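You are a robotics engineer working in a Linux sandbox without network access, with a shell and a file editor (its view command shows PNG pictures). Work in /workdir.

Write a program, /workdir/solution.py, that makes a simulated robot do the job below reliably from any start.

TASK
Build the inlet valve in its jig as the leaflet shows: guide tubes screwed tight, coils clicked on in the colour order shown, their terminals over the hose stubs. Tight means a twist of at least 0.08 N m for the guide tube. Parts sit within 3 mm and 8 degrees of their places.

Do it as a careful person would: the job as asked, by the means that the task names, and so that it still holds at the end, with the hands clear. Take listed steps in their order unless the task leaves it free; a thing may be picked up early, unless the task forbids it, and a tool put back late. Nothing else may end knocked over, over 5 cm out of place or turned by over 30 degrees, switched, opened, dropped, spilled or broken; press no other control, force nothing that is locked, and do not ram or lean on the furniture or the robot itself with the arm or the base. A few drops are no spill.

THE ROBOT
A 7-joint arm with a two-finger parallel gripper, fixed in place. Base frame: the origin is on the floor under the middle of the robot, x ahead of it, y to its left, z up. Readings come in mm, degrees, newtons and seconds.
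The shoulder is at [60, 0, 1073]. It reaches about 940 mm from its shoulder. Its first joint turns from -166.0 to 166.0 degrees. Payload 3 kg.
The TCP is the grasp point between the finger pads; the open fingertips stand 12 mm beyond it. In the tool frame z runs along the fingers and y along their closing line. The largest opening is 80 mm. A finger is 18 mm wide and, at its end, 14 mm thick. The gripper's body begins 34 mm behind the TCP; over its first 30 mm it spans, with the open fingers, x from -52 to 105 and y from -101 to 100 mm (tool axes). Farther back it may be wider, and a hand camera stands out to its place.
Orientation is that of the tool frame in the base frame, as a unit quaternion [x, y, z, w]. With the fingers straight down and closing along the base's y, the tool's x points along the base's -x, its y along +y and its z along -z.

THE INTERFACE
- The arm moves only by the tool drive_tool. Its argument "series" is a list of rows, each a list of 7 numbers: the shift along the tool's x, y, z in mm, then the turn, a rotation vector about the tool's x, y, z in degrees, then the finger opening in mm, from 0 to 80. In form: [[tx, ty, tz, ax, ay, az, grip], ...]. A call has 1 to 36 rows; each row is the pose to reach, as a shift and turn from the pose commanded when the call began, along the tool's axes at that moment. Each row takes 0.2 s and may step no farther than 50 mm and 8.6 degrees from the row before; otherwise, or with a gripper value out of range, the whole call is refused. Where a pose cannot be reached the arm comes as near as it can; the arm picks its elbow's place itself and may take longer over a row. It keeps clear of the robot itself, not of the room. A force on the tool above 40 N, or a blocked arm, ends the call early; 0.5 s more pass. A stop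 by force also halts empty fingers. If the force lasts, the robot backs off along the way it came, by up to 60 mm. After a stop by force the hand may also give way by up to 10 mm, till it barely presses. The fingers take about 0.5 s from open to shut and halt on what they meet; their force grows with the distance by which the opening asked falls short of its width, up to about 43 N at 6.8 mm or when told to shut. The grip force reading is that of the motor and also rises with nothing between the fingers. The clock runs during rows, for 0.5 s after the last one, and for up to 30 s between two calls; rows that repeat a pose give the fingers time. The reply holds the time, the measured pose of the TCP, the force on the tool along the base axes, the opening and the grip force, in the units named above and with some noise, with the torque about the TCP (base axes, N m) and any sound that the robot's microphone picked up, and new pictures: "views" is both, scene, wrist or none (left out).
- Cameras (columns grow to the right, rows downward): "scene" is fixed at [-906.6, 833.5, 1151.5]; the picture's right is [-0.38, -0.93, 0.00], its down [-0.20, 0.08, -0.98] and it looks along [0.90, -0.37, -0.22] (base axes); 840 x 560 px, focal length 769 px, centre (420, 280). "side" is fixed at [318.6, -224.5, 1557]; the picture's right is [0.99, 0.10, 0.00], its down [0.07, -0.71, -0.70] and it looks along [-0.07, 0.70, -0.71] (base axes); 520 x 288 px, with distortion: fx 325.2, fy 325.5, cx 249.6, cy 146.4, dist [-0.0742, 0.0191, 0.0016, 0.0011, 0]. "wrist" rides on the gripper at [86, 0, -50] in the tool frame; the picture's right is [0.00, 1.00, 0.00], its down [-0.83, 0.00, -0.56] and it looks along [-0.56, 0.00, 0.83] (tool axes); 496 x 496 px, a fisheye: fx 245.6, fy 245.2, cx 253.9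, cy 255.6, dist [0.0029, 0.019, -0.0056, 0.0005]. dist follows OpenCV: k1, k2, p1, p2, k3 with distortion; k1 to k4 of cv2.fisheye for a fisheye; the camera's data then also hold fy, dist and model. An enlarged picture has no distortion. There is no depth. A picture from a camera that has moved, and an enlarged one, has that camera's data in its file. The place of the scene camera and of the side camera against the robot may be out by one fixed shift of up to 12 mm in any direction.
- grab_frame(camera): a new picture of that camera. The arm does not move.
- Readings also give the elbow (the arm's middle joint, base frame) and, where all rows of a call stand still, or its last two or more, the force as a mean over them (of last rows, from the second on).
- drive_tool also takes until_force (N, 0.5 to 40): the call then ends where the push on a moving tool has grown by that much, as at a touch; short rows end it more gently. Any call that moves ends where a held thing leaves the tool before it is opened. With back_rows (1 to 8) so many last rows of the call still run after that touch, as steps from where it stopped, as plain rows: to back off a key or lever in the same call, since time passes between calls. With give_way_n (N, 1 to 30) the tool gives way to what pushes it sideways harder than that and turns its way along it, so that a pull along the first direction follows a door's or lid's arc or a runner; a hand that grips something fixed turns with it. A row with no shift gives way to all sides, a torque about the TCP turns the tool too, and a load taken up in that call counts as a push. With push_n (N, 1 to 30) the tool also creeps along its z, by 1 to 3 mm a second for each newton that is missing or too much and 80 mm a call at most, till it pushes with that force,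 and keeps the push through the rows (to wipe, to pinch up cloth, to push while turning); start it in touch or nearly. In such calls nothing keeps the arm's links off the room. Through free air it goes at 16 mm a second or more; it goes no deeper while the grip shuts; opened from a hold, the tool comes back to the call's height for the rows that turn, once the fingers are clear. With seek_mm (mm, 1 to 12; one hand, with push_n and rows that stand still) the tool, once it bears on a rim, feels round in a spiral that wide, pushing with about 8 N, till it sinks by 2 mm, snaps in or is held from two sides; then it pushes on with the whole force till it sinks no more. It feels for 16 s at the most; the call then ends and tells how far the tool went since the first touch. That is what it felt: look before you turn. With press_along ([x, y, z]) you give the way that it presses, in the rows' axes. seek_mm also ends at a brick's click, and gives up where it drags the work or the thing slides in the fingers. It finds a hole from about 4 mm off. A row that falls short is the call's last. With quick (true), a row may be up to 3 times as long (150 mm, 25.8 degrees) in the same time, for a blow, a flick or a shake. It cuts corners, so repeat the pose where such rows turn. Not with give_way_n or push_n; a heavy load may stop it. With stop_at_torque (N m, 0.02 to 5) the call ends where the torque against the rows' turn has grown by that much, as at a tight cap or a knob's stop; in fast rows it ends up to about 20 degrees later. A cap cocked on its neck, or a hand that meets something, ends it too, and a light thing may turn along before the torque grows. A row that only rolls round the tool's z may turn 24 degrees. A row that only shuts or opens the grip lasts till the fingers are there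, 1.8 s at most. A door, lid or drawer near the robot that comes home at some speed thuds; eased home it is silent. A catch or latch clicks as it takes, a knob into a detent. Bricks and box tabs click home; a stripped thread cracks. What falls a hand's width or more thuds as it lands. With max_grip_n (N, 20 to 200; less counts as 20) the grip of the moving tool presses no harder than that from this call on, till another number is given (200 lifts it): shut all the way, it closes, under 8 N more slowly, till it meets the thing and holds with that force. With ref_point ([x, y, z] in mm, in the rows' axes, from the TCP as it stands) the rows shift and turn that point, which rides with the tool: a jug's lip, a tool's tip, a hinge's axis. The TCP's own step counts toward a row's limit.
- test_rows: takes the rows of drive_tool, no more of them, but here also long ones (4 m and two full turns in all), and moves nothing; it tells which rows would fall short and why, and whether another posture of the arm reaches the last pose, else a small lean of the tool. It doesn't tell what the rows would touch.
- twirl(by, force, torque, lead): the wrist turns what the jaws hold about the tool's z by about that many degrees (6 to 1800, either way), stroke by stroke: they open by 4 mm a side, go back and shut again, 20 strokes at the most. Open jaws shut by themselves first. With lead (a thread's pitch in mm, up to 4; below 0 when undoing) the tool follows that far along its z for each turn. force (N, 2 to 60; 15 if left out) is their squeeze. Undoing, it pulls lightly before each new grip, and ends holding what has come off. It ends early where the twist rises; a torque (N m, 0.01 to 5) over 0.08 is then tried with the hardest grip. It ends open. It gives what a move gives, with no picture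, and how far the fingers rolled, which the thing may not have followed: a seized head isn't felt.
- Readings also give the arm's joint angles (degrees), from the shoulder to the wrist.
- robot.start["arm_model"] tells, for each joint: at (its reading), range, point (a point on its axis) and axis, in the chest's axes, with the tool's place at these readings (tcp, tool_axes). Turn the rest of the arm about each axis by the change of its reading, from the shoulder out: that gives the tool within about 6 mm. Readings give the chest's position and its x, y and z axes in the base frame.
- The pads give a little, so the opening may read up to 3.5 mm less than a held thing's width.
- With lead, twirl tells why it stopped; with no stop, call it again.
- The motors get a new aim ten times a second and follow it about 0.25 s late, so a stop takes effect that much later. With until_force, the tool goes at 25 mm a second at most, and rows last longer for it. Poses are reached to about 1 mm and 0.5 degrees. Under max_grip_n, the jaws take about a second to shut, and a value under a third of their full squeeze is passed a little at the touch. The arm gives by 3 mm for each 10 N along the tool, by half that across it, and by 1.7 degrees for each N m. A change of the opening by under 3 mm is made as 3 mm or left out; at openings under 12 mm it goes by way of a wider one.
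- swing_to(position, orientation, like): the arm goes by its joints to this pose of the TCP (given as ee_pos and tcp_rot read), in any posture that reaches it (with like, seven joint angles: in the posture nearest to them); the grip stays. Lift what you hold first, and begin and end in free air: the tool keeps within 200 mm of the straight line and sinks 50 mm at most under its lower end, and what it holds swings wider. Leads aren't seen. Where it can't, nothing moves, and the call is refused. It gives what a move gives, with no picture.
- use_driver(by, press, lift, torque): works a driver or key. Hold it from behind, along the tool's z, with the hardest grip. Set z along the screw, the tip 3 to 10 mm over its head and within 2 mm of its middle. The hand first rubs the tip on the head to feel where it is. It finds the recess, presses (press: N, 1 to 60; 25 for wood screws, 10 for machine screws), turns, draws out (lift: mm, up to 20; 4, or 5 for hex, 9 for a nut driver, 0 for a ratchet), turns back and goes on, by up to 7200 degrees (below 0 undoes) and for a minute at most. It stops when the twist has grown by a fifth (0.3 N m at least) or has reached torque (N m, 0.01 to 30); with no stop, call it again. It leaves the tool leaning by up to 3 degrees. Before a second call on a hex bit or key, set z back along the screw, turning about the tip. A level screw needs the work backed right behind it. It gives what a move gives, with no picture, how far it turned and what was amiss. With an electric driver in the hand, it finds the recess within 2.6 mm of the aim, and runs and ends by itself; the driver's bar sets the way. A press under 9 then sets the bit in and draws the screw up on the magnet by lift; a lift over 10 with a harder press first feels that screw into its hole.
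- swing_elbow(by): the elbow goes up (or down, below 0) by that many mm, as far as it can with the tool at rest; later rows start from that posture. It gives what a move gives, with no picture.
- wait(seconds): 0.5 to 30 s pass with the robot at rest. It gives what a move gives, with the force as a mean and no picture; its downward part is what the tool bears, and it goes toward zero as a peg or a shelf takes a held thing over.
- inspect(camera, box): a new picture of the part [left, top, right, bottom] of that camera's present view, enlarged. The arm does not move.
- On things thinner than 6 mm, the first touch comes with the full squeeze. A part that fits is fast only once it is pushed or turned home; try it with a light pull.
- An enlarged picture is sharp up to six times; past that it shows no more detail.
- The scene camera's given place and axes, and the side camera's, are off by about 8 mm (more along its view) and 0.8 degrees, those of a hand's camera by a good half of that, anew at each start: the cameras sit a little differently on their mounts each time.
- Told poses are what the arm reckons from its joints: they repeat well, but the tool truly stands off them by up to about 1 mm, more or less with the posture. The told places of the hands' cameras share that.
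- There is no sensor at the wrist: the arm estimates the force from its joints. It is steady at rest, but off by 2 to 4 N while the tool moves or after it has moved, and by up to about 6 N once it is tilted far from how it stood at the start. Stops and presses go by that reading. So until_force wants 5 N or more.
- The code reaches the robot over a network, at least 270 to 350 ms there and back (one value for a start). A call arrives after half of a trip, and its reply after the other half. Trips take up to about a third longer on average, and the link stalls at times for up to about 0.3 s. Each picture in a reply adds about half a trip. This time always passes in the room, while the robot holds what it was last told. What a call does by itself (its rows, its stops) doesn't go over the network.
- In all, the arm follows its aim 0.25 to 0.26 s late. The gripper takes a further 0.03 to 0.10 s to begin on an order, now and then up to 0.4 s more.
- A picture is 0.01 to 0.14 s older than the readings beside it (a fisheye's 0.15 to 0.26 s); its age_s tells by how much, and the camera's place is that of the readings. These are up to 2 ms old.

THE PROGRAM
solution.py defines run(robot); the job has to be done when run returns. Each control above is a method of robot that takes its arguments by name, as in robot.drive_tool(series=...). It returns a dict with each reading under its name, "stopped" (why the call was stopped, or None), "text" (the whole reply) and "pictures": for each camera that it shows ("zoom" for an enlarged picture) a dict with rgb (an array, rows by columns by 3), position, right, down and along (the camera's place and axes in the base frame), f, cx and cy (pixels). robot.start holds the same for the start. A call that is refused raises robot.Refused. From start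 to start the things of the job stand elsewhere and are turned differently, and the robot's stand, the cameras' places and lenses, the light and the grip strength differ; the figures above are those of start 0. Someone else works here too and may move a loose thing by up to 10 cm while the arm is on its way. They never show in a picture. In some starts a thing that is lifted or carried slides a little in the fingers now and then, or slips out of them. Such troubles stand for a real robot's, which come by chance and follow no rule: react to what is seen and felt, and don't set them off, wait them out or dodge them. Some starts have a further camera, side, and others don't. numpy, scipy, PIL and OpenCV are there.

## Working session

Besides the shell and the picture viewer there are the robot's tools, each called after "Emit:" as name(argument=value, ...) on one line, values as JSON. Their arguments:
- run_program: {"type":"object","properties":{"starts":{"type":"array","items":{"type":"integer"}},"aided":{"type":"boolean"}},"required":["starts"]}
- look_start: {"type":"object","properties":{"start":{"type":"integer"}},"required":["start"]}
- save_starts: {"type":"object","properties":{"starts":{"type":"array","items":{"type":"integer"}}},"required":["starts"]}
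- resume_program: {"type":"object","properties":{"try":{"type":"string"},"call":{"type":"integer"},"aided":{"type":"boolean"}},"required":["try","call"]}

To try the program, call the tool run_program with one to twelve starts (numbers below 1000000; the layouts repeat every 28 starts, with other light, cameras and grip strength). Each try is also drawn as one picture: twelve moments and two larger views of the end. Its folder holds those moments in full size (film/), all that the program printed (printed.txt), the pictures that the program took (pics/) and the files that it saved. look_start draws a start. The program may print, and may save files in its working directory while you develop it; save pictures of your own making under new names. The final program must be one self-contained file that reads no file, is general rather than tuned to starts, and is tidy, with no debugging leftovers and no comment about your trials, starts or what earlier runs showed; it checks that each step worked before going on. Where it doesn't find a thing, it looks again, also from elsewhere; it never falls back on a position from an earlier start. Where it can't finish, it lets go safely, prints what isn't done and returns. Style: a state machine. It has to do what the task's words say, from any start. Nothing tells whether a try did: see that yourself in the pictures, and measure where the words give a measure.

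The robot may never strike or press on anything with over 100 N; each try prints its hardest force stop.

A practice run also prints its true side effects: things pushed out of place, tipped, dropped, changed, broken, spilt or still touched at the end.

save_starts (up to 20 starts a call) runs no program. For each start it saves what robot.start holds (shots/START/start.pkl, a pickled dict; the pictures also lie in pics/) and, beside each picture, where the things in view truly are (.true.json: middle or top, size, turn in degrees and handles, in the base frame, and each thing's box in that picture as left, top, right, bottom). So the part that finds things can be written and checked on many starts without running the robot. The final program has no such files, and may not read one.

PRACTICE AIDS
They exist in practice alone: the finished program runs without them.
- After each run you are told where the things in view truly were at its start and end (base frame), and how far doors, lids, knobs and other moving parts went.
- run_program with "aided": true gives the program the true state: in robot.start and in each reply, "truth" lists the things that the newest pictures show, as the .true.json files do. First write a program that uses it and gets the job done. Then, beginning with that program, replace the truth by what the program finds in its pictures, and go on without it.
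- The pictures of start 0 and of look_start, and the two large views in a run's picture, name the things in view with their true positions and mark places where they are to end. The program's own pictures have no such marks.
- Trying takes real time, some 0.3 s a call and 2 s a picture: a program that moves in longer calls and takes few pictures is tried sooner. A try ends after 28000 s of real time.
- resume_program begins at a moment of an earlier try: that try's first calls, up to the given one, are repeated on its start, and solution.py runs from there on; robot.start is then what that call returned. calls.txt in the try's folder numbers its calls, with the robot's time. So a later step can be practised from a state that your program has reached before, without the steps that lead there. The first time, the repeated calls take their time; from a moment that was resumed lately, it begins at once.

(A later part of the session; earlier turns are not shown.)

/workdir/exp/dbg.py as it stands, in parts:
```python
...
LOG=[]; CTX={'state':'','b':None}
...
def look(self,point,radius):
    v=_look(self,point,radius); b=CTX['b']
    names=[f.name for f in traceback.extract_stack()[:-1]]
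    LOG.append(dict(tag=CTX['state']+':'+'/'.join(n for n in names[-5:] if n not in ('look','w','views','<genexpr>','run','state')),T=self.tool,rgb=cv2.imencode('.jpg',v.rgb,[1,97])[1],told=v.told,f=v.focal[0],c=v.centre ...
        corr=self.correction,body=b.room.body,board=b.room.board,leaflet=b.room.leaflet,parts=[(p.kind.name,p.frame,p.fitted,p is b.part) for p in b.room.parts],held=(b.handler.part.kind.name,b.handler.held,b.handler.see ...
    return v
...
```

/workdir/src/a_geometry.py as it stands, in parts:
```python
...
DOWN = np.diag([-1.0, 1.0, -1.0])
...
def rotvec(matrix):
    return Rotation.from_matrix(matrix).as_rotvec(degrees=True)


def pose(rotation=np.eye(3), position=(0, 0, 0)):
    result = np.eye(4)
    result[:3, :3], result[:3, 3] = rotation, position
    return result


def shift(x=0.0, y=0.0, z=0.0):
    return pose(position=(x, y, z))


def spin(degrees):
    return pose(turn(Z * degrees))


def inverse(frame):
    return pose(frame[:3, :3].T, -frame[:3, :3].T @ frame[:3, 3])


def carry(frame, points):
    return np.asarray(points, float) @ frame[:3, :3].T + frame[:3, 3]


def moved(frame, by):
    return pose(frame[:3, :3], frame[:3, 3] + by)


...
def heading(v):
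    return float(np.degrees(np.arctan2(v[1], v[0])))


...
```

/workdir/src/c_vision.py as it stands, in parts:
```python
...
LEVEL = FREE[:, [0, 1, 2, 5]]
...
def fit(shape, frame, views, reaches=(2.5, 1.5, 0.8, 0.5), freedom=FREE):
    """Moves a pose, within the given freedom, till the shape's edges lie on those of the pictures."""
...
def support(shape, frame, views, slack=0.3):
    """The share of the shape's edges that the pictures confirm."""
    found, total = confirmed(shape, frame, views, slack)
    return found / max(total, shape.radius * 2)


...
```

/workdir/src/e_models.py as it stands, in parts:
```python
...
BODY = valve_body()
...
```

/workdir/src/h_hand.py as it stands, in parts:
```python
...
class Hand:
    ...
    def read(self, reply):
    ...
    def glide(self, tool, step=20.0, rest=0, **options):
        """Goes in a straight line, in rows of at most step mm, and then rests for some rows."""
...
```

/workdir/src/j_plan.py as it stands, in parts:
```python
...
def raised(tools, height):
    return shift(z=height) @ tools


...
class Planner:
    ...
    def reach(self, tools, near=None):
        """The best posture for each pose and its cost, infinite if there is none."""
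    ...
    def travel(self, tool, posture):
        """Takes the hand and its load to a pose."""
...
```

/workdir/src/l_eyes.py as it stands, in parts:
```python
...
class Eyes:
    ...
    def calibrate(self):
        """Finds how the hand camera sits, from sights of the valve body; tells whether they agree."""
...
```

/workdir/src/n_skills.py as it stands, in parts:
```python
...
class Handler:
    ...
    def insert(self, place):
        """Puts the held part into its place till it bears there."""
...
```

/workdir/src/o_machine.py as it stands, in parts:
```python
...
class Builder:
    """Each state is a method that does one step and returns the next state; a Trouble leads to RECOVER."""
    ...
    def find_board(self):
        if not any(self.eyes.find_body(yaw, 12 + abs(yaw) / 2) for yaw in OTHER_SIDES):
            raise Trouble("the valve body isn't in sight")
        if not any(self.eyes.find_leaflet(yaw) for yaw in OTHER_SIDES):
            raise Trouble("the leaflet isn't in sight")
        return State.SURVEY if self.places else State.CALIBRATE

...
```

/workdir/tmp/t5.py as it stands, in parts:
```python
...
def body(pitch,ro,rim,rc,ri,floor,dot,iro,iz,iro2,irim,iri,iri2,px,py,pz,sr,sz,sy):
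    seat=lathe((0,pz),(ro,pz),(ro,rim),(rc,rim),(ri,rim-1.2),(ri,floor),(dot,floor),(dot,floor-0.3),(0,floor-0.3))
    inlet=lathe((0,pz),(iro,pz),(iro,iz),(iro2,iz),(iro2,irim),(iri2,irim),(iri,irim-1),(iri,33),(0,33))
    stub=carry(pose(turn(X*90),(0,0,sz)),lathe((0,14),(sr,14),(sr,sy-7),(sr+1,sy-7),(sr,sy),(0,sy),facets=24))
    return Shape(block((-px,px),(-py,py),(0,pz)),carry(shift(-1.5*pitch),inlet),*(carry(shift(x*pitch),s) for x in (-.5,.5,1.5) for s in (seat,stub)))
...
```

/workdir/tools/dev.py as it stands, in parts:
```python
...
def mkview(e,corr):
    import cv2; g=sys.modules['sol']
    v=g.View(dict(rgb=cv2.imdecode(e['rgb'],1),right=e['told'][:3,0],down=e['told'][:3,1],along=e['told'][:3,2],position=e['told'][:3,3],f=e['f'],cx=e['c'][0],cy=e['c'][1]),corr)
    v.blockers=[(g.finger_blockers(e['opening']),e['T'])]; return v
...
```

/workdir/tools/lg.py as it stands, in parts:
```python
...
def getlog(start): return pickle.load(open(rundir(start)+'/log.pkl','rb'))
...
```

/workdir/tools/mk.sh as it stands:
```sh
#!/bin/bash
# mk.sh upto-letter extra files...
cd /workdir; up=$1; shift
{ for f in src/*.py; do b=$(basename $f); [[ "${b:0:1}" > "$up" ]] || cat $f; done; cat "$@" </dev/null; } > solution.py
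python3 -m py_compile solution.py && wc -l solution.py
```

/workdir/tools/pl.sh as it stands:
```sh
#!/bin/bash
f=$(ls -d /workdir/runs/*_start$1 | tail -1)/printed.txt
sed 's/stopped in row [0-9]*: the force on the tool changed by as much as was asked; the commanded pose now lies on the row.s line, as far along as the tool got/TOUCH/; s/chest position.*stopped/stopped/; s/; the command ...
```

```bash
cd /workdir && W=170 tools/pl.sh 65 | sed -n 60,260p
```

```text
   body [0.32 0.59 0.17] 0.26 0.62 #81
      [367] stop: TOUCH | heard None F [0.  0.8 1.6] at [24.2 -2.1 58.5] open 14.0 {}
   FEEL from [24.2 -2.1 58.5]
      [378] stop: stopped in row 3: it sank and bears again, or is held from two sides | heard None F [0.1 0.5 4.2] at [24.4 -1.2 56.9] open 13.8 {}
   FEEL to [24.4 -1.2 56.9]  since the first touch: [0.8, 0.9, -1.5] stopped in row 3: it sank and bears again, or is held from two sides
   in hand [ 0.21 -0.    0.05] 14.2 sup 0.66 open 13.9 #82
   SLID
INSERT: the diaphragm has slid too far in the fingers
[380] RECOVER  (real 207)
   in hand [ 0.85 -0.   -0.48] 3.3 sup 0.69 open 13.9 #83
   SLID
   locate  diaphragm [ -82.4 -107.7    9.5] -> True [ -84.3 -112.3    9.5] tilt 0 sup [0.74] #85
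[401] GRASP diaphragm [ -84.3 -112.3    9.5] tilt 0 lean 0 w 15 (real 217)
   refit 2 [-0.6  -0.47  0.82] 0.0 [0.76 0.67] #87
   in hand [-1.69  0.    1.53] 0.8 sup 0.65 open 14.0 #88
   in hand [-1.84  0.    1.18] -0.5 sup 0.69 open 14.0 #89
   body [-0.07 -0.41 -0.34] -0.02 0.45 #90
      [430] stop: TOUCH | heard None F [-1.   1.3  2. ] at [24.7  0.2 57.1] open 14.0 {}
   FEEL from [24.7  0.2 57.1]
      [433] stop: stopped in row 3: it sank and bears again, or is held from two sides | heard None F [-0.1  1.   3.4] at [24.2 -1.1 48. ] open 14.0 {}
   FEEL to [24.2 -1.1 48. ]  went since the first touch: [-1.0, -0.7, -9.0] stopped in row 3: it sank and bears again, or is held from two sides
   inserted [-0.12 -1.08  0.94] F [-0.1  1.   3.4]
   body [-0.32 -0.17  0.25] -0.23 0.6 #92
   misfit [1.1 0.4] [ 0.22 -0.78  0.78] [-0.2 -0.3 -1.5] 2 sup 0.63
Done: diaphragm on seat 2
[444] GRASP diaphragm [-271.7  -79.     9.5] tilt 0 lean 0 w 15 (real 238)
   refit 2 [-1.01 -0.12 -0.17] 0.0 [0.79 0.7 ] #94
   in hand [-0.29  0.   -0.02] 0.9 sup 0.52 open 14.0 #95
   in hand [-2.71 -0.    1.7 ] -0.6 sup 0.67 open 14.2 #96
   SLID
   body [ 0.09  0.5  -0.46] 0.33 0.71 #97
      [478] stop: TOUCH | heard None F [2.  2.  2.6] at [74.4 -0.9 57.5] open 14.2 {}
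   FEEL from [74.4 -0.9 57.5]
      [484] stop: stopped in row 3: it sank and bears again, or is held from two sides | heard None F [-0.3 -0.4  2.3] at [74.7  0.8 49.4] open 14.2 {}
   FEEL to [74.7  0.8 49.4] ol went since the first touch: [1.5, 1.0, -8.2] stopped in row 3: it sank and bears again, or is held from two sides
   inserted [ 0.62  3.25 -0.15] F [-0.3 -0.4  2.3]
   body [ 0.16 -0.11  0.4 ] -0.34 0.6 #99
   misfit [0.9 0.2] [ 0.29 -0.63  0.64] [-0.1 -0.2 -0.6] 2 sup 0.65
Done: diaphragm on seat 3
[496] GRASP plunger [-271.7   81.8   14. ] tilt 0 lean 0 w 10 (real 262)
   refit 2 [-0.56 -0.59 -0.62] 0.0 [0.91 0.76] #101
   in hand [-1.26  0.    0.26] 0.2 sup 0.7 open 9.2 #102
   in hand [ 0.31  0.   -0.28] -0.3 sup 0.75 open 9.2 #103
   body [ 0.26 -0.45 -0.16] 0.07 0.54 #104
   inserted [-0.48  0.65  0.14] F [ 0.4 -0.4  4.6]
   body [ 0.05 -0.34  0.43] -0.19 0.56 #106
   misfit [1.2 0.7] [-0.68  0.87  0.49] [0.6 0.4 0.2] 2 sup 0.7
Done: plunger on seat 1
[539] RESTAGE plunger [-250.2  137.6    0. ] tilt 0 lean 12 w 10 to tilt 0 (real 284)
   refit 2 [-0.49  0.13 -0.76] 0.0 [0.89 0.58] #108
   in hand [-1.1  -0.   -0.05] -0.2 sup 0.58 open 9.4 #109
   in hand [-0.47 -0.    0.37] 0.6 sup 0.68 open 9.4 #110
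   locate  plunger [-80.1 103.6  14. ] -> True [-80.4 103.8  14. ] tilt 0 sup [0.82] #112
[580] GRASP plunger [-80.4 103.8  14. ] tilt 0 lean 0 w 10 (real 300)
   refit 2 [-0.22  0.33 -0.7 ] 0.0 [0.88 0.6 ] #114
   in hand [ 0.5  -0.   -0.74] 0.8 sup 0.71 open 9.4 #115
   in hand [-1.84  0.    1.03] -0.1 sup 0.71 open 9.4 #116
   body [0.05 0.86 0.09] 0.07 0.62 #117
   inserted [-0.19  0.18 -0.61] F [-0.4 -1.   3.3]
   body [-0.33 -0.34 -0.13] 0.11 0.53 #119
   misfit [0.7 0.3] [0.08 0.61 0.41] [-0.3 -0.1  0.5] 2 sup 0.74
Done: plunger on seat 2
[619] RESTAGE plunger [-312.   120.7   14. ] tilt 0 lean 18 w 10 to tilt 0 (real 319)
   refit 2 [ 0.2  -0.13 -0.36] 0.0 [0.94 0.66] #121
   in hand [-1.05 -0.    0.73] -0.1 sup 0.72 open 9.1 #122
   in hand [-1.38  0.    3.61] 0.1 sup 0.78 open 9.0 #123
   SLID
   locate  plunger [-40.4 103.6  14. ] -> True [-39.7 104.1  14. ] tilt 0 sup [0.51, 0.59] #126
[668] GRASP plunger [-39.7 104.1  14. ] tilt 0 lean 0 w 10 (real 338)
   refit 2 [-0.38  0.2  -0.13] 0.0 [0.94 0.88] #128
   in hand [-1.44  0.    0.72] 0.3 sup 0.79 open 9.4 #129
   in hand [ 1.36 -0.    9.25] -9.3 sup 0.59 open 8.8 #130
   SLID
INSERT: the plunger has slid too far in the fingers
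[692] RECOVER  (real 348)
   in hand [-2.4  0.   0.7] 9.6 sup 0.64 open 8.8 #131
   SLID
   locate  plunger [-38.  104.6  14. ] -> True [-38.4 105.2  14. ] tilt 0 sup [0.57, 0.62] #134
[716] GRASP plunger [-38.4 105.2  14. ] tilt 0 lean 0 w 10 (real 360)
   refit 2 [-0.73  0.18 -0.62] 0.0 [0.95 0.67] #136
   in hand [-1.06  0.    0.28] 0.4 sup 0.76 open 9.4 #137
      [736] stop: stopped in row 5: the held thing left the tool | heard None F [ 0.9 -0.3  1.8] at [-38.8 104.9  71.6] open 0.0 {}
GRASP: the part slipped out of the fingers
[736] RECOVER  (real 370)
   locate  plunger [-38.8 105.   61.4] -> True [-38.8 105.7  14. ] tilt 0 sup [0.57, 0.51] #140
[748] GRASP plunger [-38.8 105.7  14. ] tilt 0 lean 0 w 10 (real 376)
   refit 2 [-0.38 -0.47 -0.46] 0.0 [0.94 0.71] #142
   in hand [-0.85  0.    0.04] 0.1 sup 0.69 open 9.2 #143
   in hand [-1.01 -0.    0.67] 0.3 sup 0.63 open 9.2 #144
   body [-0.2   0.42 -0.7 ] -0.08 0.54 #145
   inserted [-0.56 -0.01  0.34] F [-1.3 -0.7  6.2]
   body [0.54 0.15 0.59] -0.07 0.55 #147
   misfit [1.  0.3] [-0.87 -0.28  0.38] [-0.1 -0.3 -0. ] 2 sup 0.73
Done: plunger on seat 3
[789] RESTAGE guide tube [275.9 124.7  12.6] tilt 102 lean 34 w 15 to tilt 0 (real 401)
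   refit 2 [0.37 0.16 0.03] 0.1 [0.67 0.67] #149
   in hand [-1.2  -0.    0.42] -1.0 sup 0.43 open 13.9 #150
   in hand [-1.72  0.    0.6 ] 1.7 sup 0.52 open 13.9 #151
   locate  guide tube [320.1 103.8  27.1] -> True [320.7 104.3  27.1] tilt 0 sup [0.6] #153
[837] GRASP guide tube [320.7 104.3  27.1] tilt 0 lean 0 w 15 (real 427)
   refit 2 [-0.14  0.09 -0.09] 0.0 [0.68 0.66] #155
   in hand [0.03 0.   0.01] -0.3 sup 0.49 open 14.6 #156
   in hand [-0.03  0.    0.12] 0.1 sup 0.47 open 14.6 #157
   body [-0.28 -0.51  0.17] 0.06 0.54 #158
      [868] stop: TOUCH | heard None F [-0.5  0.   2.4] at [-24.9   0.7  83.9] open 14.6 {}
   FEEL from [-24.9   0.7  83.9]
   FEEL to [-24.7  -1.4  73.3] ] elbow: [181.0, 194.9, 1305.1] joints allow a turn about the tool's z of: [120.0, -280.0] the tool went since the first touch: [-0.3, -1.5
   inserted [ 1.01 -0.59  3.9 ] F [-2.6  8.   5.4]
[886] TIGHTEN  (real 476)
      [971] stop: the twist at the wrist rose to the torque asked for | heard None F [-1.4  0.4  1.1] at [-24.2  -1.3  71.7] open 24.4 {'fingers rolled': 381.0, 'strokes'
   body [ 0.88 -0.2   0.17] -0.11 0.47 #160
   misfit [0.7 0.9] [ 0.59 -0.37  0.17] [-0.1 -0.9 -4.5] 2 sup 0.68
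Done: guide tube on seat 1
[981] RESTAGE guide tube [319.9 -98.1  12.3] tilt 101 lean 29 w 15 to tilt 0 (real 569)
   refit 2 [-0.31 -0.23  0.94] 0.7 [0.46 0.6 ] #162
   in hand [ 1.24 -0.   -0.67] 0.7 sup 0.48 open 14.2 #163
   in hand [-1.64  0.    1.22] -0.9 sup 0.62 open 14.0 #164
      [1022] stop: TOUCH | heard None F [-2.2 -4.   4.2] at [ 327.9 -113.4   47.8] open 14.0 {}
   locate  guide tube [ 320.3 -108.2   27.1] -> True [ 321.1 -107.9   27.1] tilt 0 sup [0.64] #166
[1033] GRASP guide tube [ 321.1 -107.9   27.1] tilt 0 lean 0 w 15 (real 600)
   refit 2 [-0.21  0.24  0.39] 0.0 [0.71 0.81] #168
   in hand [-0.89 -0.    1.06] 2.3 sup 0.48 open 14.6 #169
   in hand [ 0.44  0.   -0.61] -2.1 sup 0.51 open 14.6 #170
   body [-0.05  0.06 -1.26] -0.11 0.74 #171
      [1067] stop: TOUCH | heard None F [0.  0.1 3.5] at [25.2 -0.3 73.4] open 14.6 {}
   inserted [-0.11  0.08  5.71] F [0.  0.1 3.5]
[1067] TIGHTEN  (real 619)
      [1141] stop: the twist at the wrist rose to the torque asked for | heard None F [-0.5 -0.5  1.3] at [25.  -1.  71.6] open 24.4 {'fingers rolled': 347.0, 'strokes': 
   body [0.   0.71 0.88] 0.23 0.43 #173
   misfit [0.3 0.2] [-0.07 -0.05  0.3 ] [ 0.  -0.2  0.4] 2 sup 0.72
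Done: guide tube on seat 2
[1151] RESTAGE guide tube [ 112.1 -140.5    4.2] tilt 80 lean 41 w 15 to tilt 0 (real 695)
   refit 2 [0.06 0.36 0.28] 1.0 [0.59 0.46] #175
   in hand [-0.26 -0.    0.9 ] 0.2 sup 0.41 open 14.3 #176
   in hand [ 0.03 -0.    0.11] -1.5 sup 0.38 open 14.3 #177
      [1186] stop: TOUCH | heard None F [-0.5  0.5  2.2] at [ 126.7 -105.1   47.9] open 14.3 {}
   locate  guide tube [ 119.8 -107.7   27.1] -> True [ 120.5 -108.2   27.1] tilt 0 sup [0.59] #179
[1195] GRASP guide tube [ 120.5 -108.2   27.1] tilt 0 lean 0 w 15 (real 719)
   refit 2 [ 0.14 -0.1   0.14] 0.0 [0.74 0.63] #181
   in hand [-0.38 -0.    0.34] 0.7 sup 0.6 open 14.7 #182
   in hand [-0.24  0.    0.11] -0.7 sup 0.51 open 14.6 #183
   body [ 0.12 -0.09 -0.03] 0.17 0.5 #184
   inserted [0.24 0.23 4.82] F [ 0.1 -1.4  5.5]
[1226] TIGHTEN  (real 735)
      [1300] stop: the twist at the wrist rose to the torque asked for | heard None F [0.2 0.5 2.1] at [75.   1.4 70.1] open 24.7 {'fingers rolled': 351.0, 'strokes': 5}
   body [-0.13 -0.01 -0.41] -0.13 0.49 #186
   misfit [0.8 0.3] [ 0.22 -0.08  0.71] [ 0.3 -0.1  1.9] 2 sup 0.7
Done: guide tube on seat 3
[1309] GRASP coil [112.1 115.8  15.5] tilt 0 lean 0 w 33 (real 799)
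   refit 2 [-0.47 -0.2  -0.86] 0.0 [0.65 0.66] #188
   in hand [-0.82  0.   -0.01] -0.4 sup 0.63 open 32.2 #189
   in hand [-0.12  0.    0.02] 0.6 sup 0.48 open 32.2 #190
   body [ 0.38 -0.52  0.56] 0.22 0.5 #191
   inserted [-0.    0.17  0.73] F [ 1.4 -1.1  3.6]
[1349] CLICK  (real 821)
      [1352] stop: TOUCH | heard snap F [ 0.6 -1.5  2.6] at [-24.5  -0.4  74.8] open 32.2 {}
   pressed 26 [-25.1    0.14  45.33] True [ 0.6 -1.5  2.6]
   body [-0.23 -0.47 -0.02] -0.23 0.49 #193
   misfit [0.6 1. ] [-0.32 -0.41  0.19] [-0.6 -0.5  0.6] 2 sup 0.58
Done: red coil on seat 1
[1364] GRASP coil [304.   23.6  15.5] tilt 0 lean 0 w 33 (real 831)
   refit 2 [-0.22  0.11  0.18] 0.1 [0.65 0.55] #195
   in hand [ 0.43 -0.   -0.33] 0.7 sup 0.47 open 32.2 #196
   in hand [-1.18  0.    0.62] -0.3 sup 0.54 open 32.2 #197
   body [ 0.19 -0.08 -0.25] 0.49 0.45 #198
   inserted [-0.34  0.18  2.1 ] F [ 1.6 -1.3  6.2]
[1400] CLICK  (real 852)
      [1404] stop: TOUCH | heard snap F [ 1.9 -0.9  3.5] at [25.6 -0.1 74.6] open 32.2 {}
   pressed 26 [25.11  0.51 46.3 ] True [ 1.9 -0.9  3.5]
   body [-0.12  0.39 -0.1 ] -0.5 0.57 #200
   misfit [0.4 0.8] [-0.17 -0.14  0.38] [-0.3 -0.3  0.6] 2 sup 0.61
Done: blue coil on seat 2
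[1415] GRASP coil [166.7   8.3  15.5] tilt 0 lean 0 w 33 (real 862)
   refit 2 [-0.54 -0.11  0.05] 0.1 [0.68 0.59] #202
   in hand [-0.21 -0.    0.17] -0.1 sup 0.55 open 32.2 #203
   in hand [-1.5   0.    1.35] -1.9 sup 0.5 open 32.2 #204
   body [-0.47  0.48  0.43] 0.14 0.62 #205
      [1451] stop: TOUCH | heard None F [0.4 0.4 4.3] at [75.1  0.1 76.2] open 32.2 {}
   inserted [0.14 0.16 1.52] F [0.4 0.4 4.3]
[1451] CLICK  (real 885)
      [1455] stop: TOUCH | heard snap F [ 0.2 -0.2  5.4] at [75.2  0.2 74.8] open 32.2 {}
   pressed 26 [75.26  0.33 46.12] True [ 0.2 -0.2  5.4]
   body [-0.46  0.31 -0.01] -0.21 0.55 #207
   misfit [0.5 0.8] [-0.38 -0.1   0.3 ] [ 0.2 -0.3  0.7] 2 sup 0.63
Done: green coil on seat 3
[1467] FINISH  (real 897)
END [1472] real 899 cpu 75 pics 207
```

```bash
cd /workdir && export OMP_NUM_THREADS=1 OPENBLAS_NUM_THREADS=1 && python3 tools/lg.py 65 122 123 129 130 131 80 82 83 95 96 && cat tools/dev.py | head -70
```

```text
import sys,glob,pickle,json,time
def load(upto='z'):
    g={'__name__':'sol'}
    import types; m=types.ModuleType('sol'); sys.modules['sol']=m; g=m.__dict__
    for f in sorted(glob.glob('/workdir/src/*.py')):
        if f.split('/')[-1][0]<=upto: exec(compile(open(f).read(),f,'exec'),g)
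    return {k:v for k,v in g.items() if not k.startswith('__')}
import numpy as np
np.set_printoptions(precision=2,suppress=True,linewidth=170)
def truth(i):
    th={}
    for f in glob.glob(f'/workdir/shots/{i%28}/pics/*.true.json'):
        for t in json.load(open(f))['things']: th[(t['name'],tuple(t['centre']))]=t
    return list(th.values())
def start(i): return pickle.load(open(f'/workdir/shots/{i}/start.pkl','rb'))
def montage(ims,cols,size,out='/workdir/tmp/a.png',labels=None):
    from PIL import Image, ImageDraw
    h=int(size*max(im.shape[0]/im.shape[1] for im in ims))
    rows=(len(ims)+cols-1)//cols; M=Image.new('RGB',(cols*size,rows*h))
    for j,a in enumerate(ims):
        im=Image.fromarray(a); s=size/im.size[0]; im=im.resize((size,int(im.size[1]*s)),Image.LANCZOS)
        if labels: ImageDraw.Draw(im).text((3,3),str(labels[j]),fill='yellow')
        M.paste(im,((j%cols)*size,(j//cols)*h))
    M.save(out)
def overlay(view,items,up=2,gam=0.7):
    import cv2; g=sys.modules['sol']
    im=cv2.resize((255*(view.rgb/255.)**gam).astype(np.uint8),None,fx=up,fy=up,interpolation=cv2.INTER_CUBIC)
    for k,(shape,frame) in enumerate(items):
        p,t,w=g.visible_edges(shape,frame,view)
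        for u in view.project(g.carry(frame,p)): cv2.circle(im,tuple(int(v) for v in np.round((u*up-0.5)*16)),int(16*min(1.5,max(1,up*.7))),[(255,0,255),(0,255,255),(255,255,0)][k%3],-1,cv2.LINE_AA,4)
    return im
def mkview(e,corr):
    import cv2; g=sys.modules['sol']
    v=g.View(dict(rgb=cv2.imdecode(e['rgb'],1),right=e['told'][:3,0],down=e['told'][:3,1],along=e['told'][:3,2],position=e['told'][:3,3],f=e['f'],cx=e['c'][0],cy=e['c'][1]),corr)
    v.blockers=[(g.finger_blockers(e['opening']),e['T'])]; return v
class FakeRobot:
    class Refused(Exception): pass
    def __init__(s,i): s.start=start(i)
def true_board(i):
    g=sys.modules['sol']; th=truth(i)
    b=[t for t in th if t['name']=='inlet valve board']
    if b: return g.shift(b[0]['centre'][0],b[0]['centre'][1],754)@g.spin(b[0]['yaw'])
    b=[t for t in th if t['name']=='inlet valve body'][0]
    return g.shift(b['centre'][0],b['centre'][1],754)@g.spin(b['yaw'])@g.shift(0,9)
```

View /workdir/tmp/a.png

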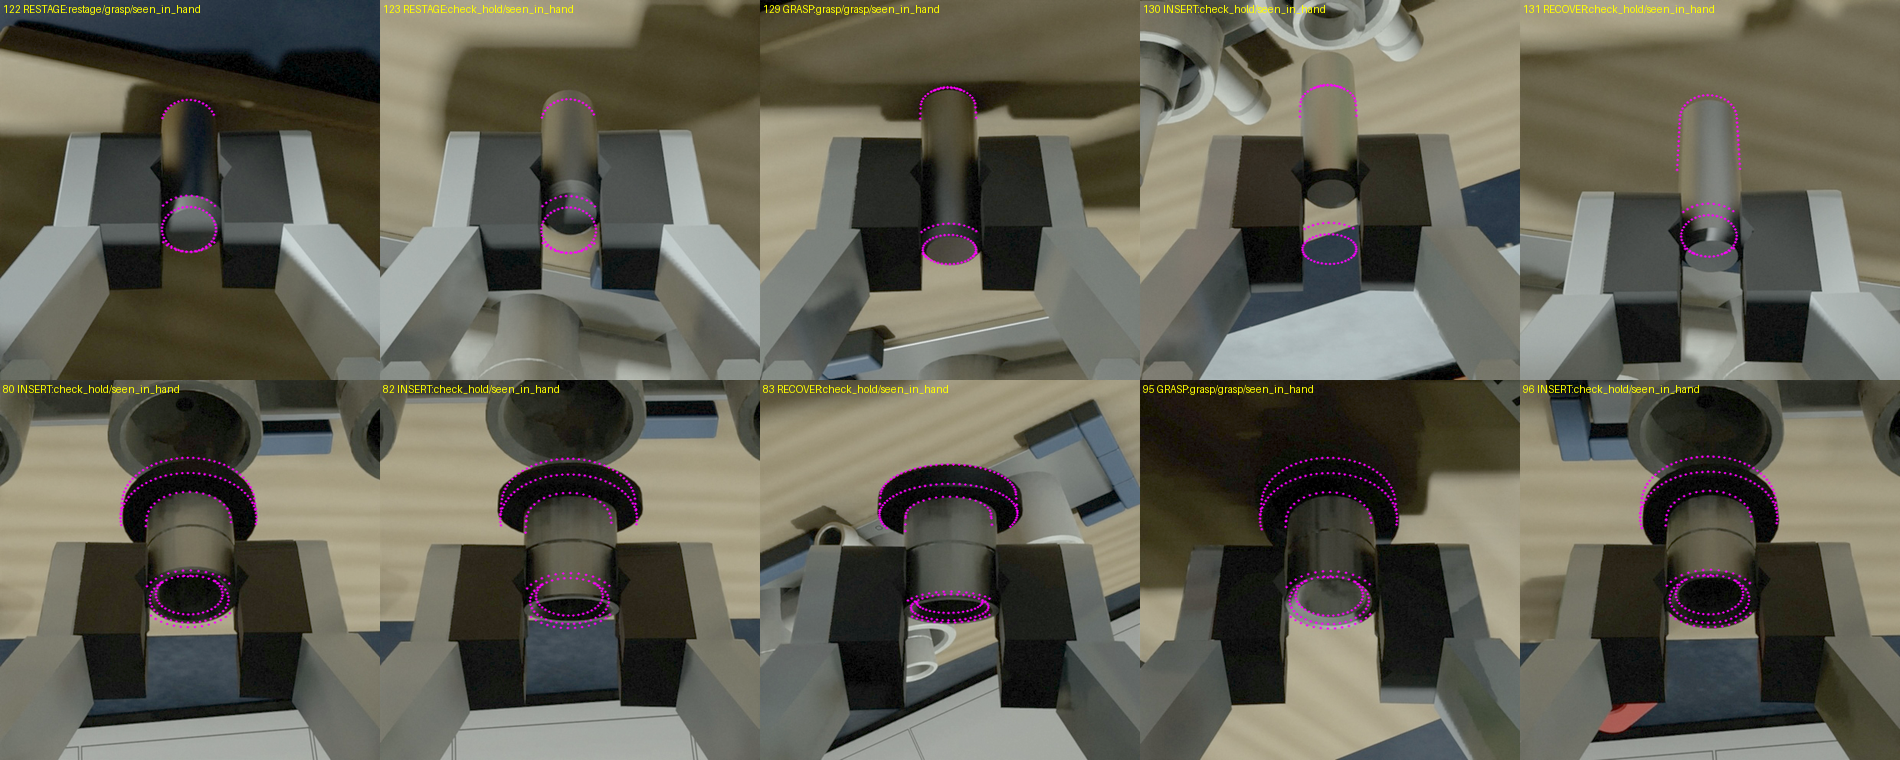

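```bash
cd /workdir && cat > exp/e10.py <<'EOF'

def run(robot):
    b=Builder(robot); CTX['b']=b; CTX['state']='X'
    b.find_board(); b.calibrate()
    hand,room,pl=b.hand,b.room,b.planner
    def err(tag): print(tag,(inverse(room.body)@hand.tool)[:3,3]-(inverse(room.body)@hand.aim)[:3,3],rotvec(hand.tool[:3,:3]@hand.aim[:3,:3].T),hand.force)
    for x,h in ((0,85),(0,125),(-70,100),(70,85)):
        tools=np.array([room.body@shift(x,0,h)@spin(y)@pose(DOWN) for y in range(0,360,15)])
        P,C=pl.reach(tools); mid=(hand.kinematics.low[6]+hand.kinematics.high[6])/2
        k=(C+np.abs(P[:,6]-mid)/10).argmin(); pl.travel(tools[k],P[k]); err('swing')
        CTX['state']=f'R{x}_{h}'
        for roll in (-135,-45,45,135):
            hand.glide(tools[k]@spin(roll)); err(f'roll {roll}')
            hand.look(carry(room.body,[x,0,30]),80); err('   by picture')
        hand.glide(tools[k]); err('back')
        T=raised(tools[k],-18)
        hand.glide(T,5); err('down')
        hand.read(robot.wait(seconds=1.0)); err('waited')
        for j in range(3):
            hand.glide(moved(hand.aim,T[:3,3]-hand.tool[:3,3])); print('  corrected',(inverse(room.body)@hand.tool)[:3,3]-(inverse(room.body)@T)[:3,3])
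        for j in range(3):
            hand.glide(raised(hand.aim,-3),2,until_force=7); print('  lower',(inverse(room.body)@hand.tool)[:3,3]-(inverse(room.body)@T)[:3,3])
        hand.glide(tools[k])
    pickle.dump(LOG,open('log.pkl','wb'))
EOF
tools/mk.sh z exp/dbg.py exp/e10.py
```

```text
2369 solution.py
```

Emit:
run_program(starts=[66,73], aided=true)

```text
start 66: the program ran to its end; ended at 179 s after 93 calls; force stops 0; side effects: none; picture: runs/020_start66/film.png
truly, at the start (base frame, mm): diaphragm middle [780.0, 73.0, 764.0], turned 13.0 degrees; plunger middle [669.0, 28.0, 768.0], turned 73.0 degrees; diaphragm middle [798.0, -154.0, 764.0], turned -102.0 degrees; plunger middle [935.0, -42.0, 754.0], turned 43.0 degrees; diaphragm middle [897.0, -28.0, 764.0], turned 44.0 degrees; plunger middle [719.0, 122.0, 768.0], turned 117.0 degrees; inlet strainer middle [622.0, -11.0, 767.0], turned -61.0 degrees; guide tube middle [437.0, -184.0, 767.0], turned 165.0 degrees; red coil middle [311.0, -289.0, 769.0], turned -131.0 degrees; guide tube middle [329.0, -213.0, 753.0], turned -71.0 degrees; blue coil middle [683.0, -253.0, 769.0], turned -176.0 degrees; guide tube middle [400.0, -347.0, 767.0], turned -175.0 degrees; green coil middle [481.0, -454.0, 769.0], turned -115.0 degrees; inlet valve body middle [630.0, -135.0, 778.0], turned -135.0 degrees; inlet valve board middle [636.0, -141.0, 751.0], turned -135.0 degrees
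truly, at the end (base frame, mm): diaphragm middle [780.0, 73.0, 764.0], turned 13.0 degrees; plunger middle [669.0, 28.0, 768.0], turned 73.0 degrees; diaphragm middle [798.0, -154.0, 764.0], turned -102.0 degrees; plunger middle [935.0, -42.0, 754.0], turned 43.0 degrees; diaphragm middle [897.0, -28.0, 764.0], turned 44.0 degrees; plunger middle [719.0, 122.0, 768.0], turned 117.0 degrees; inlet strainer middle [622.0, -11.0, 767.0], turned -61.0 degrees; guide tube middle [437.0, -184.0, 767.0], turned 165.0 degrees; red coil middle [311.0, -289.0, 769.0], turned -131.0 degrees; guide tube middle [329.0, -213.0, 753.0], turned -71.0 degrees; blue coil middle [683.0, -253.0, 769.0], turned -176.0 degrees; guide tube middle [400.0, -347.0, 767.0], turned -175.0 degrees; green coil middle [481.0, -454.0, 769.0], turned -115.0 degrees; inlet valve body middle [630.0, -135.0, 778.0], turned -135.0 degrees; inlet valve board middle [636.0, -141.0, 751.0], turned -135.0 degrees; inlet valve leaflet middle [904.0, -283.0, 873.0], turned -127.0 degrees
4] [1.9 0.2 0.6]
   by picture [ 0.1  -0.39 -0.1 ] [ 0.11 -0.2   0.2 ] [1.9 0.2 0.6]
roll 135 [0.27 0.33 0.1 ] [ 0.18  0.14 -0.31] [ 2.4 -0.7  0.6]
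   by picture [-0.06  0.53  0.26] [ 0.08  0.07 -0.18] [ 2.4 -0.7  0.6]
back [-0.03 -0.37 -0.39] [ 0.08  0.14 -0.13] [ 1.9 -1.1  0.6]
down [ 0.18  0.27 -0.09] [ 0.08  0.14 -0.35] [ 2.1 -1.4  0.9]
waited [ 0.25  0.2  -0.09] [ 0.08  0.14 -0.35] [ 2.1 -1.3  0.9]
  corrected [-0.17 -0.65 -0.39]
  corrected [ 0.46  0.27 -0.09]
  corrected [-0.39  0.83  0.91]
  lower [-0.81  0.69 -2.39]
  lower [-0.81  0.55 -5.09]
  lower [-0.67  0.41 -8.79]
swing [0.04 0.14 0.31] [0.08 0.14 0.24] [ 1.9  0.5 -0.5]
roll -135 [-0.11  0.28 -0.39] [-0.34  0.05  0.16] [ 2.5 -0.1  0.4]
   by picture [ 0.12  0.43 -0.57] [-0.26  0.12  0.09] [ 2.5 -0.1  0.4]
roll -45 [0.19 0.58 0.  ] [ 0.14 -0.18 -0.22] [1.8 0.1 1. ]
   by picture [ 0.61  0.59 -0.03] [ 0.17 -0.19  0.06] [1.8 0.1 1. ]
roll 45 [ 0.14 -0.06  0.4 ] [ 0.08 -0.24  0.16] [ 1.1 -0.6 -0.9]
   by picture [-0.06 -0.24  0.31] [ 0.12 -0.27  0.05] [ 1.1 -0.6 -0.9]
roll 135 [ 0.06 -0.57  0.09] [-0.07  0.09 -0.06] [ 3.1 -0.8  1.3]
   by picture [-0.05 -0.38 -0.06] [-0.11  0.06  0.04] [ 3.1 -0.8  1.3]
back [-0.23  0.01  0.59] [-0.25  0.05  0.13] [ 1.9 -0.1  0.7]
down [-0.51  0.01  0.09] [-0.25  0.05  0.01] [ 1.7 -0.3  0.3]
waited [-0.51  0.01  0.19] [-0.25  0.05  0.01] [ 1.7 -0.3  0.3]
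  corrected [ 0.48 -0.41 -0.11]
  corrected [-0.37  0.29  0.19]
  corrected [-0.3   0.22  0.19]
  lower [ 0.34  0.15 -3.71]
  lower [ 0.2   0.29 -6.31]
  lower [ 0.27  0.22 -9.11]
swing [-1.35 -0.31 -0.21] [-0.25  0.05  0.01] [ 1.8 -0.2  0.5]
roll -135 [-1.07 -0.03  0.09] [0.   0.   0.04] [ 3.1 -1.   0.8]
   by picture [-0.65  0.08 -0.18] [ 0.03 -0.04  0.08] [ 3.1 -1.   0.8]
roll -45 [-0.67 -0.35 -0.24] [ 0.16 -0.02 -0.15] [ 2.7 -0.9  0.3]
   by picture [-0.37 -0.18 -0.18] [ 0.11 -0.03 -0.02] [ 2.7 -0.9  0.3]
roll 45 [-0.11 -0.6  -0.03] [0.13 0.1  0.04] [ 3.  -1.2  0.6]
   by picture [ 0.18 -0.79  0.14] [ 0.1  -0.01  0.07] [ 3.  -1.2  0.6]
roll 135 [-0.23  0.26  0.35] [ 0.32 -0.04  0.1 ] [0.2 0.2 0.5]
   by picture [-0.25  0.27  0.33] [ 0.2  -0.11  0.3 ] [0.2 0.2 0.5]
back [-0.17  0.49 -0.05] [ 0.25 -0.05  0.35] [ 1.5 -0.4  0.4]
down [0.32 0.28 0.25] [0.22 0.06 0.13] [ 1.2 -1.   0.6]
waited [0.32 0.14 0.25] [0.22 0.06 0.13] [ 1.2 -0.9  0.5]
  corrected [0.32 0.14 0.25]
  corrected [-1.09 -0.01 -0.85]
  corrected [0.32 0.28 0.25]
  lower [ 0.32  0.28 -2.35]
  lower [ 0.32  0.28 -5.25]
  lower [ 0.53  0.21 -9.25]

start 73: the program ran to its end; ended at 179 s after 93 calls; force stops 0; side effects: none; picture: runs/020_start73/film.png
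truly, at the start (base frame, mm): diaphragm middle [667.0, 358.0, 764.0], turned -60.0 degrees; plunger middle [568.0, 427.0, 768.0], turned -101.0 degrees; diaphragm middle [487.0, 323.0, 764.0], turned -101.0 degrees; plunger middle [580.0, 666.0, 745.0], turned -178.0 degrees; diaphragm middle [541.0, 592.0, 764.0], turned -28.0 degrees; plunger middle [491.0, 527.0, 768.0], turned -177.0 degrees; inlet strainer middle [543.0, 535.0, 767.0], turned -105.0 degrees; guide tube middle [671.0, 281.0, 767.0], turned 36.0 degrees; red coil middle [518.0, 63.0, 769.0], turned 70.0 degrees; guide tube middle [762.0, 256.0, 753.0], turned 130.0 degrees; blue coil middle [772.0, 7.0, 756.0], turned 121.0 degrees; guide tube middle [600.0, 6.0, 767.0], turned 58.0 degrees; green coil middle [670.0, 188.0, 769.0], turned 89.0 degrees; inlet valve body middle [591.0, 300.0, 778.0], turned -90.0 degrees; inlet valve board middle [600.0, 300.0, 751.0], turned -90.0 degrees
truly, at the end (base frame, mm): diaphragm middle [667.0, 358.0, 764.0], turned -60.0 degrees; plunger middle [568.0, 427.0, 768.0], turned -101.0 degrees; diaphragm middle [487.0, 323.0, 764.0], turned -101.0 degrees; plunger middle [580.0, 666.0, 745.0], turned -178.0 degrees; diaphragm middle [541.0, 592.0, 764.0], turned -28.0 degrees; plunger middle [491.0, 527.0, 768.0], turned -177.0 degrees; inlet strainer middle [543.0, 535.0, 767.0], turned -105.0 degrees; guide tube middle [671.0, 281.0, 767.0], turned 36.0 degrees; red coil middle [518.0, 63.0, 769.0], turned 70.0 degrees; guide tube middle [762.0, 256.0, 753.0], turned 130.0 degrees; blue coil middle [772.0, 7.0, 756.0], turned 121.0 degrees; guide tube middle [600.0, 6.0, 767.0], turned 58.0 degrees; green coil middle [670.0, 188.0, 769.0], turned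 89.0 degrees; inlet valve body middle [591.0, 300.0, 778.0], turned -90.0 degrees; inlet valve board middle [600.0, 300.0, 751.0], turned -90.0 degrees; inlet valve leaflet middle [883.0, 362.0, 873.0], turned -93.0 degrees
icture [0.21 0.07 0.11] [-0.1   0.06  0.01] [-0.9  1.4  0.7]
roll 135 [0.3  0.04 0.31] [ 0.16  0.04 -0.3 ] [ 0.  -0.2 -1.1]
   by picture [ 0.1  -0.11  0.68] [ 0.08  0.11 -0.01] [ 0.  -0.2 -1.1]
back [ 0.09  0.54 -0.07] [-0.14  0.18  0.16] [ 0.   1.3 -2.5]
down [-0.41 -0.06  0.03] [-0.14  0.18 -0.  ] [-0.9  1.7 -0.7]
waited [-0.41 -0.06  0.33] [-0.14  0.18 -0.  ] [-0.8  1.6 -0.7]
  corrected [ 0.78 -0.37  0.33]
  corrected [-0.51  0.34 -0.77]
  corrected [-0.31  0.14  0.63]
  lower [-0.01  0.34 -2.27]
  lower [-0.01  0.34 -5.97]
  lower [-0.01  0.44 -7.97]
swing [-0.42 -0.1  -0.37] [-0.14  0.18  0.16] [-0.1  1.1 -0.9]
roll -135 [ 0.08 -0.2   0.23] [-0.17  0.19 -0.08] [-3.1  0.7 -3.2]
   by picture [0.03 0.29 0.25] [-0.2   0.11 -0.06] [-3.1  0.7 -3.2]
roll -45 [-0.22  0.23 -0.17] [-0.09  0.31  0.05] [-0.2  1.  -1.4]
   by picture [-0.02  0.41 -0.07] [-0.09  0.25  0.26] [-0.2  1.  -1.4]
roll 45 [-0.21  0.04  0.44] [ 0.03 -0.11  0.03] [-0.9  0.5  1. ]
   by picture [0.02 0.03 0.42] [-0.01 -0.12  0.09] [-0.9  0.5  1. ]
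roll 135 [ 0.21  0.24 -0.46] [ 0.09 -0.31 -0.36] [-0.5  0.2 -0.2]
   by picture [ 0.04 -0.09 -0.19] [-0.01 -0.32 -0.1 ] [-0.5  0.2 -0.2]
back [ 0.29 -0.28 -0.15] [ 0.16 -0.02  0.25] [ 0.4  0.1 -1.4]
down [-0.2   0.12  0.15] [ 0.16 -0.02 -0.  ] [0.8 1.5 0.9]
waited [-0.2   0.02  0.05] [ 0.16 -0.02 -0.  ] [0.7 1.6 0.9]
  corrected [-0.2   0.02  0.05]
  corrected [-0.2   0.02  0.05]
  corrected [ 0.89 -0.69 -0.25]
  lower [ 0.79 -0.29 -2.45]
  lower [ 0.69 -0.28 -5.85]
  lower [ 0.79 -0.49 -9.25]
swing [ 0.6  -0.61 -0.35] [ 0.3 -0.2 -0. ] [-1.3 -0.6  0.2]
roll -135 [ 0.1   0.1  -0.05] [-0.08 -0.14 -0.08] [-0.4  1.1  0.2]
   by picture [0.05 0.35 0.1 ] [-0.03 -0.15  0.14] [-0.4  1.1  0.2]
roll -45 [-0.02  0.11 -0.23] [ 0.1  -0.06 -0.2 ] [-0.9 -0.2 -1.7]
   by picture [ 0.05  0.06 -0.12] [ 0.1  -0.02 -0.08] [-0.9 -0.2 -1.7]
roll 45 [-0.    0.32 -0.02] [-0.05 -0.25 -0.3 ] [-1.5  0.6 -0.6]
   by picture [-0.4  -0.18  0.26] [-0.1  -0.29  0.01] [-1.5  0.6 -0.6]
roll 135 [-0.02  0.01  0.01] [ 0.09 -0.31 -0.05] [-2.5  1.   1.2]
   by picture [-0.36 -0.23  0.36] [ 0.02 -0.29  0.14] [-2.5  1.   1.2]
back [-0.13 -0.5  -0.17] [-0.02 -0.16  0.25] [ 0.3 -0.9  0.1]
down [ 0.07 -0.4   0.33] [-0.02 -0.16 -0.  ] [-1.5  2.1 -0.6]
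waited [ 0.07 -0.5   0.43] [ 0.07 -0.09 -0.  ] [-1.5  2.  -0.6]
  corrected [ 0.37 -0.1  -0.67]
  corrected [-1.02  0.41  0.33]
  corrected [0.78 0.6  0.43]
  lower [ 0.98  0.49 -2.47]
  lower [ 0.07  0.2  -6.27]
  lower [ 0.07  0.2  -8.87]
```

```bash
cd /workdir && export OMP_NUM_THREADS=1 OPENBLAS_NUM_THREADS=1 && ls runs/020_start66 runs/020_start66/pics | head -30; cat runs/020_start66/pics/$(ls runs/020_start66/pics | grep json | grep -v true | sed -n 12p); echo; cat > tmp/c2.py <<'EOF'
import sys; sys.path.insert(0,'tools')
from lg import *
np.set_printoptions(precision=5)
L=getlog(66)
print(L[10]['told'], L[10]['f'], L[10]['c'])
R=L[10]['told'][:3,:3]; print(R.T@R)
EOF
python3 tmp/c2.py; head -40 runs/020_start66/calls.txt | cut -c1-200
```

```text
runs/020_start66:
calls.txt
film
film.png
log.pkl
pics
printed.txt
solution.py

runs/020_start66/pics:
000_scene.json
000_scene.png
000_side.json
000_side.png
000_wrist.json
000_wrist.png
002_zoom.json
002_zoom.png
003_zoom.json
003_zoom.png
006_zoom.json
006_zoom.png
008_zoom.json
008_zoom.png
011_zoom.json
011_zoom.png
013_zoom.json
013_zoom.png
016_zoom.json
016_zoom.png
{"position": [695.7, -229.9, 973.7], "right": [-0.8214, -0.5703, -0.0041], "down": [-0.4955, 0.7102, 0.5002], "along": [-0.2824, 0.4129, -0.8659], "f": 434.9, "cx": 247.7, "cy": 248.2, "age_s": 0.229}
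[[  -0.9649    0.2189    0.1447  615.7   ]
 [   0.2624    0.7973    0.5436 -224.9   ]
 [   0.0037    0.5625   -0.8268  889.8   ]
 [   0.        0.        0.        1.    ]] 345.5 [246.5 186.2]
[[ 0.9999   0.00008 -0.00004]
 [ 0.00008  1.00001  0.00001]
 [-0.00004  0.00001  1.00004]]
1 2.8 s swing_to
2 3.0 s inspect
3 3.6 s inspect
4 5.9 s swing_to
5 6.2 s inspect
6 8.6 s swing_to
7 8.9 s inspect
8 11.3 s swing_to
9 11.6 s inspect
10 14.3 s swing_to
11 14.6 s inspect
12 18.1 s swing_to
13 18.4 s inspect
14 23.5 s swing_to
15 23.8 s inspect
16 27.2 s swing_to
17 27.5 s inspect
18 31.7 s swing_to
19 37.1 s drive_tool
20 37.4 s inspect
21 41.4 s drive_tool
22 41.7 s inspect
23 45.9 s drive_tool
24 46.1 s inspect
25 50.2 s drive_tool
26 50.5 s inspect
27 56.0 s drive_tool
28 57.6 s drive_tool
29 59.4 s wait
30 60.4 s drive_tool
31 61.4 s drive_tool
32 62.5 s drive_tool
33 63.6 s drive_tool
34 64.8 s drive_tool
35 66.0 s drive_tool
36 67.2 s drive_tool
37 68.4 s swing_to
38 73.8 s drive_tool
39 74.1 s inspect
40 78.1 s drive_tool
```

```bash
cd /workdir && export OMP_NUM_THREADS=1 OPENBLAS_NUM_THREADS=1 && cat > tmp/c2.py <<'EOF'
import sys; sys.path.insert(0,'tools')
from lg import *
for st in (66,73):
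    L=getlog(st); groups={}
    for e in L:
        if e['tag'].startswith('R') and '_' in e['tag'][:6]: groups.setdefault(e['tag'].split(':')[0],[]).append(e)
    c0=L[-1]['corr']; B0=L[-1]['body']; print(st,'corr',c0[:3,3],rotvec(c0[:3,:3]))
    def report(corr):
        for name,es in groups.items():
            out=[]
            for e in es:
                v=mkview(e,corr); F=fit(BODY,B0,[v],(2,1.2,.7,.5,.5),LEVEL)
                P=carry(inverse(B0),e['point']); out.append(np.r_[carry(inverse(B0)@F,P)-P,heading((inverse(B0)@F)[:3,0]),support(BODY,F,[v])])
            out=np.array(out); print('  ',name,'mean',out.mean(0),'sd',out.std(0))
    report(c0)
    for use in (['R0_85'],['R0_85','R0_125']):
        vs=[mkview(e,c0) for n in use for e in groups[n]]
        B,c=calibrate(BODY,B0,vs,c0,(2,1.2,0.8,0.5,0.5)); print(use,'corr',c[:3,3],rotvec(c[:3,:3]),(inverse(B0)@B)[:3,3])
        report(c)
EOF
python3 tmp/c2.py
```

```text
66 corr [-0.6  -1.88  4.1 ] [0.56 0.13 0.  ]
   R0_85 mean [-0.06 -0.03 -0.14  0.1   0.62] sd [0.27 0.35 0.12 0.12 0.04]
   R0_125 mean [ 0.06  0.15 -0.15  0.1   0.65] sd [0.17 0.44 0.15 0.03 0.05]
   R-70_100 mean [ 0.09 -0.07 -0.11  0.03  0.62] sd [0.31 0.38 0.17 0.03 0.06]
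   R70_85 mean [ 0.1   0.48 -0.05  0.17  0.63] sd [0.47 0.38 0.2  0.11 0.06]
['R0_85'] corr [-15.61  23.44 -31.2 ] [ 0.56  5.79 -8.2 ] [ 0.02  0.01 43.36]
   R0_85 mean [ 0.02  0.05  0.05 -0.13  0.11] sd [0.35 0.57 0.84 0.19 0.01]
   R0_125 mean [ 0.2  -0.05 -0.27 -0.08  0.1 ] sd [0.32 0.29 0.28 0.28 0.01]
   R-70_100 mean [-0.05 -0.16  0.44 -0.02  0.1 ] sd [0.13 0.17 0.91 0.23 0.  ]
   R70_85 mean [-0.31 -0.03 -0.75 -0.26  0.09] sd [0.43 0.68 0.74 0.39 0.01]
['R0_85', 'R0_125'] corr [-29.33  -1.14  11.25] [  0.43  10.99 -16.28] [ 0.1   0.08 -5.35]
   R0_85 mean [0.13 0.34 0.15 0.03 0.1 ] sd [0.14 0.08 0.55 0.23 0.  ]
   R0_125 mean [-0.13 -0.02  0.31  0.17  0.08] sd [0.28 0.17 0.38 0.17 0.01]
   R-70_100 mean [ 0.22 -0.27 -0.84  0.3   0.12] sd [0.66 0.42 0.73 0.09 0.02]
   R70_85 mean [ 0.23  0.05 -0.1  -0.03  0.1 ] sd [0.44 0.31 0.73 0.17 0.01]
73 corr [-0.86  3.52  7.07] [ 0.06  0.15 -0.5 ]
   R0_85 mean [ 0.03 -0.15 -0.32  0.07  0.58] sd [0.18 0.08 0.06 0.09 0.04]
   R0_125 mean [ 0.18 -0.08 -0.42 -0.06  0.65] sd [0.19 0.31 0.25 0.1  0.04]
   R-70_100 mean [ 0.18  0.3  -0.51  0.03  0.61] sd [0.41 0.49 0.45 0.05 0.06]
   R70_85 mean [-0.14 -0.65 -0.29  0.13  0.62] sd [0.29 0.26 0.24 0.1  0.04]
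['R0_85'] corr [-2.72 -5.45 20.68] [ 0.24  0.98 -1.59] [  0.06  -0.17 -16.9 ]
   R0_85 mean [-0.28 -0.22  0.02  0.55  0.15] sd [0.23 0.18 0.36 0.37 0.05]
   R0_125 mean [ 0.07  0.06  0.16 -0.03  0.11] sd [0.08 0.17 0.6  0.12 0.02]
   R-70_100 mean [-0.35 -0.46  0.26  0.26  0.15] sd [0.67 0.62 1.04 0.47 0.02]
   R70_85 mean [ 0.21 -0.   -0.31  0.1   0.14] sd [0.54 0.72 1.13 0.47 0.02]
['R0_85', 'R0_125'] corr [-5.17 -2.94 17.28] [ 0.25  1.97 -3.11] [  0.15  -0.08 -12.74]
   R0_85 mean [ 0.25 -0.13  0.05  0.16  0.11] sd [0.24 0.26 0.34 0.1  0.01]
   R0_125 mean [ 0.02 -0.05 -0.24 -0.01  0.13] sd [0.4  0.37 0.37 0.11 0.01]
   R-70_100 mean [-0.06 -0.09 -0.21  0.33  0.14] sd [0.45 0.27 0.63 0.38 0.02]
   R70_85 mean [-0.02 -0.19  0.73  0.23  0.14] sd [0.6  0.41 0.68 0.36 0.01]
```

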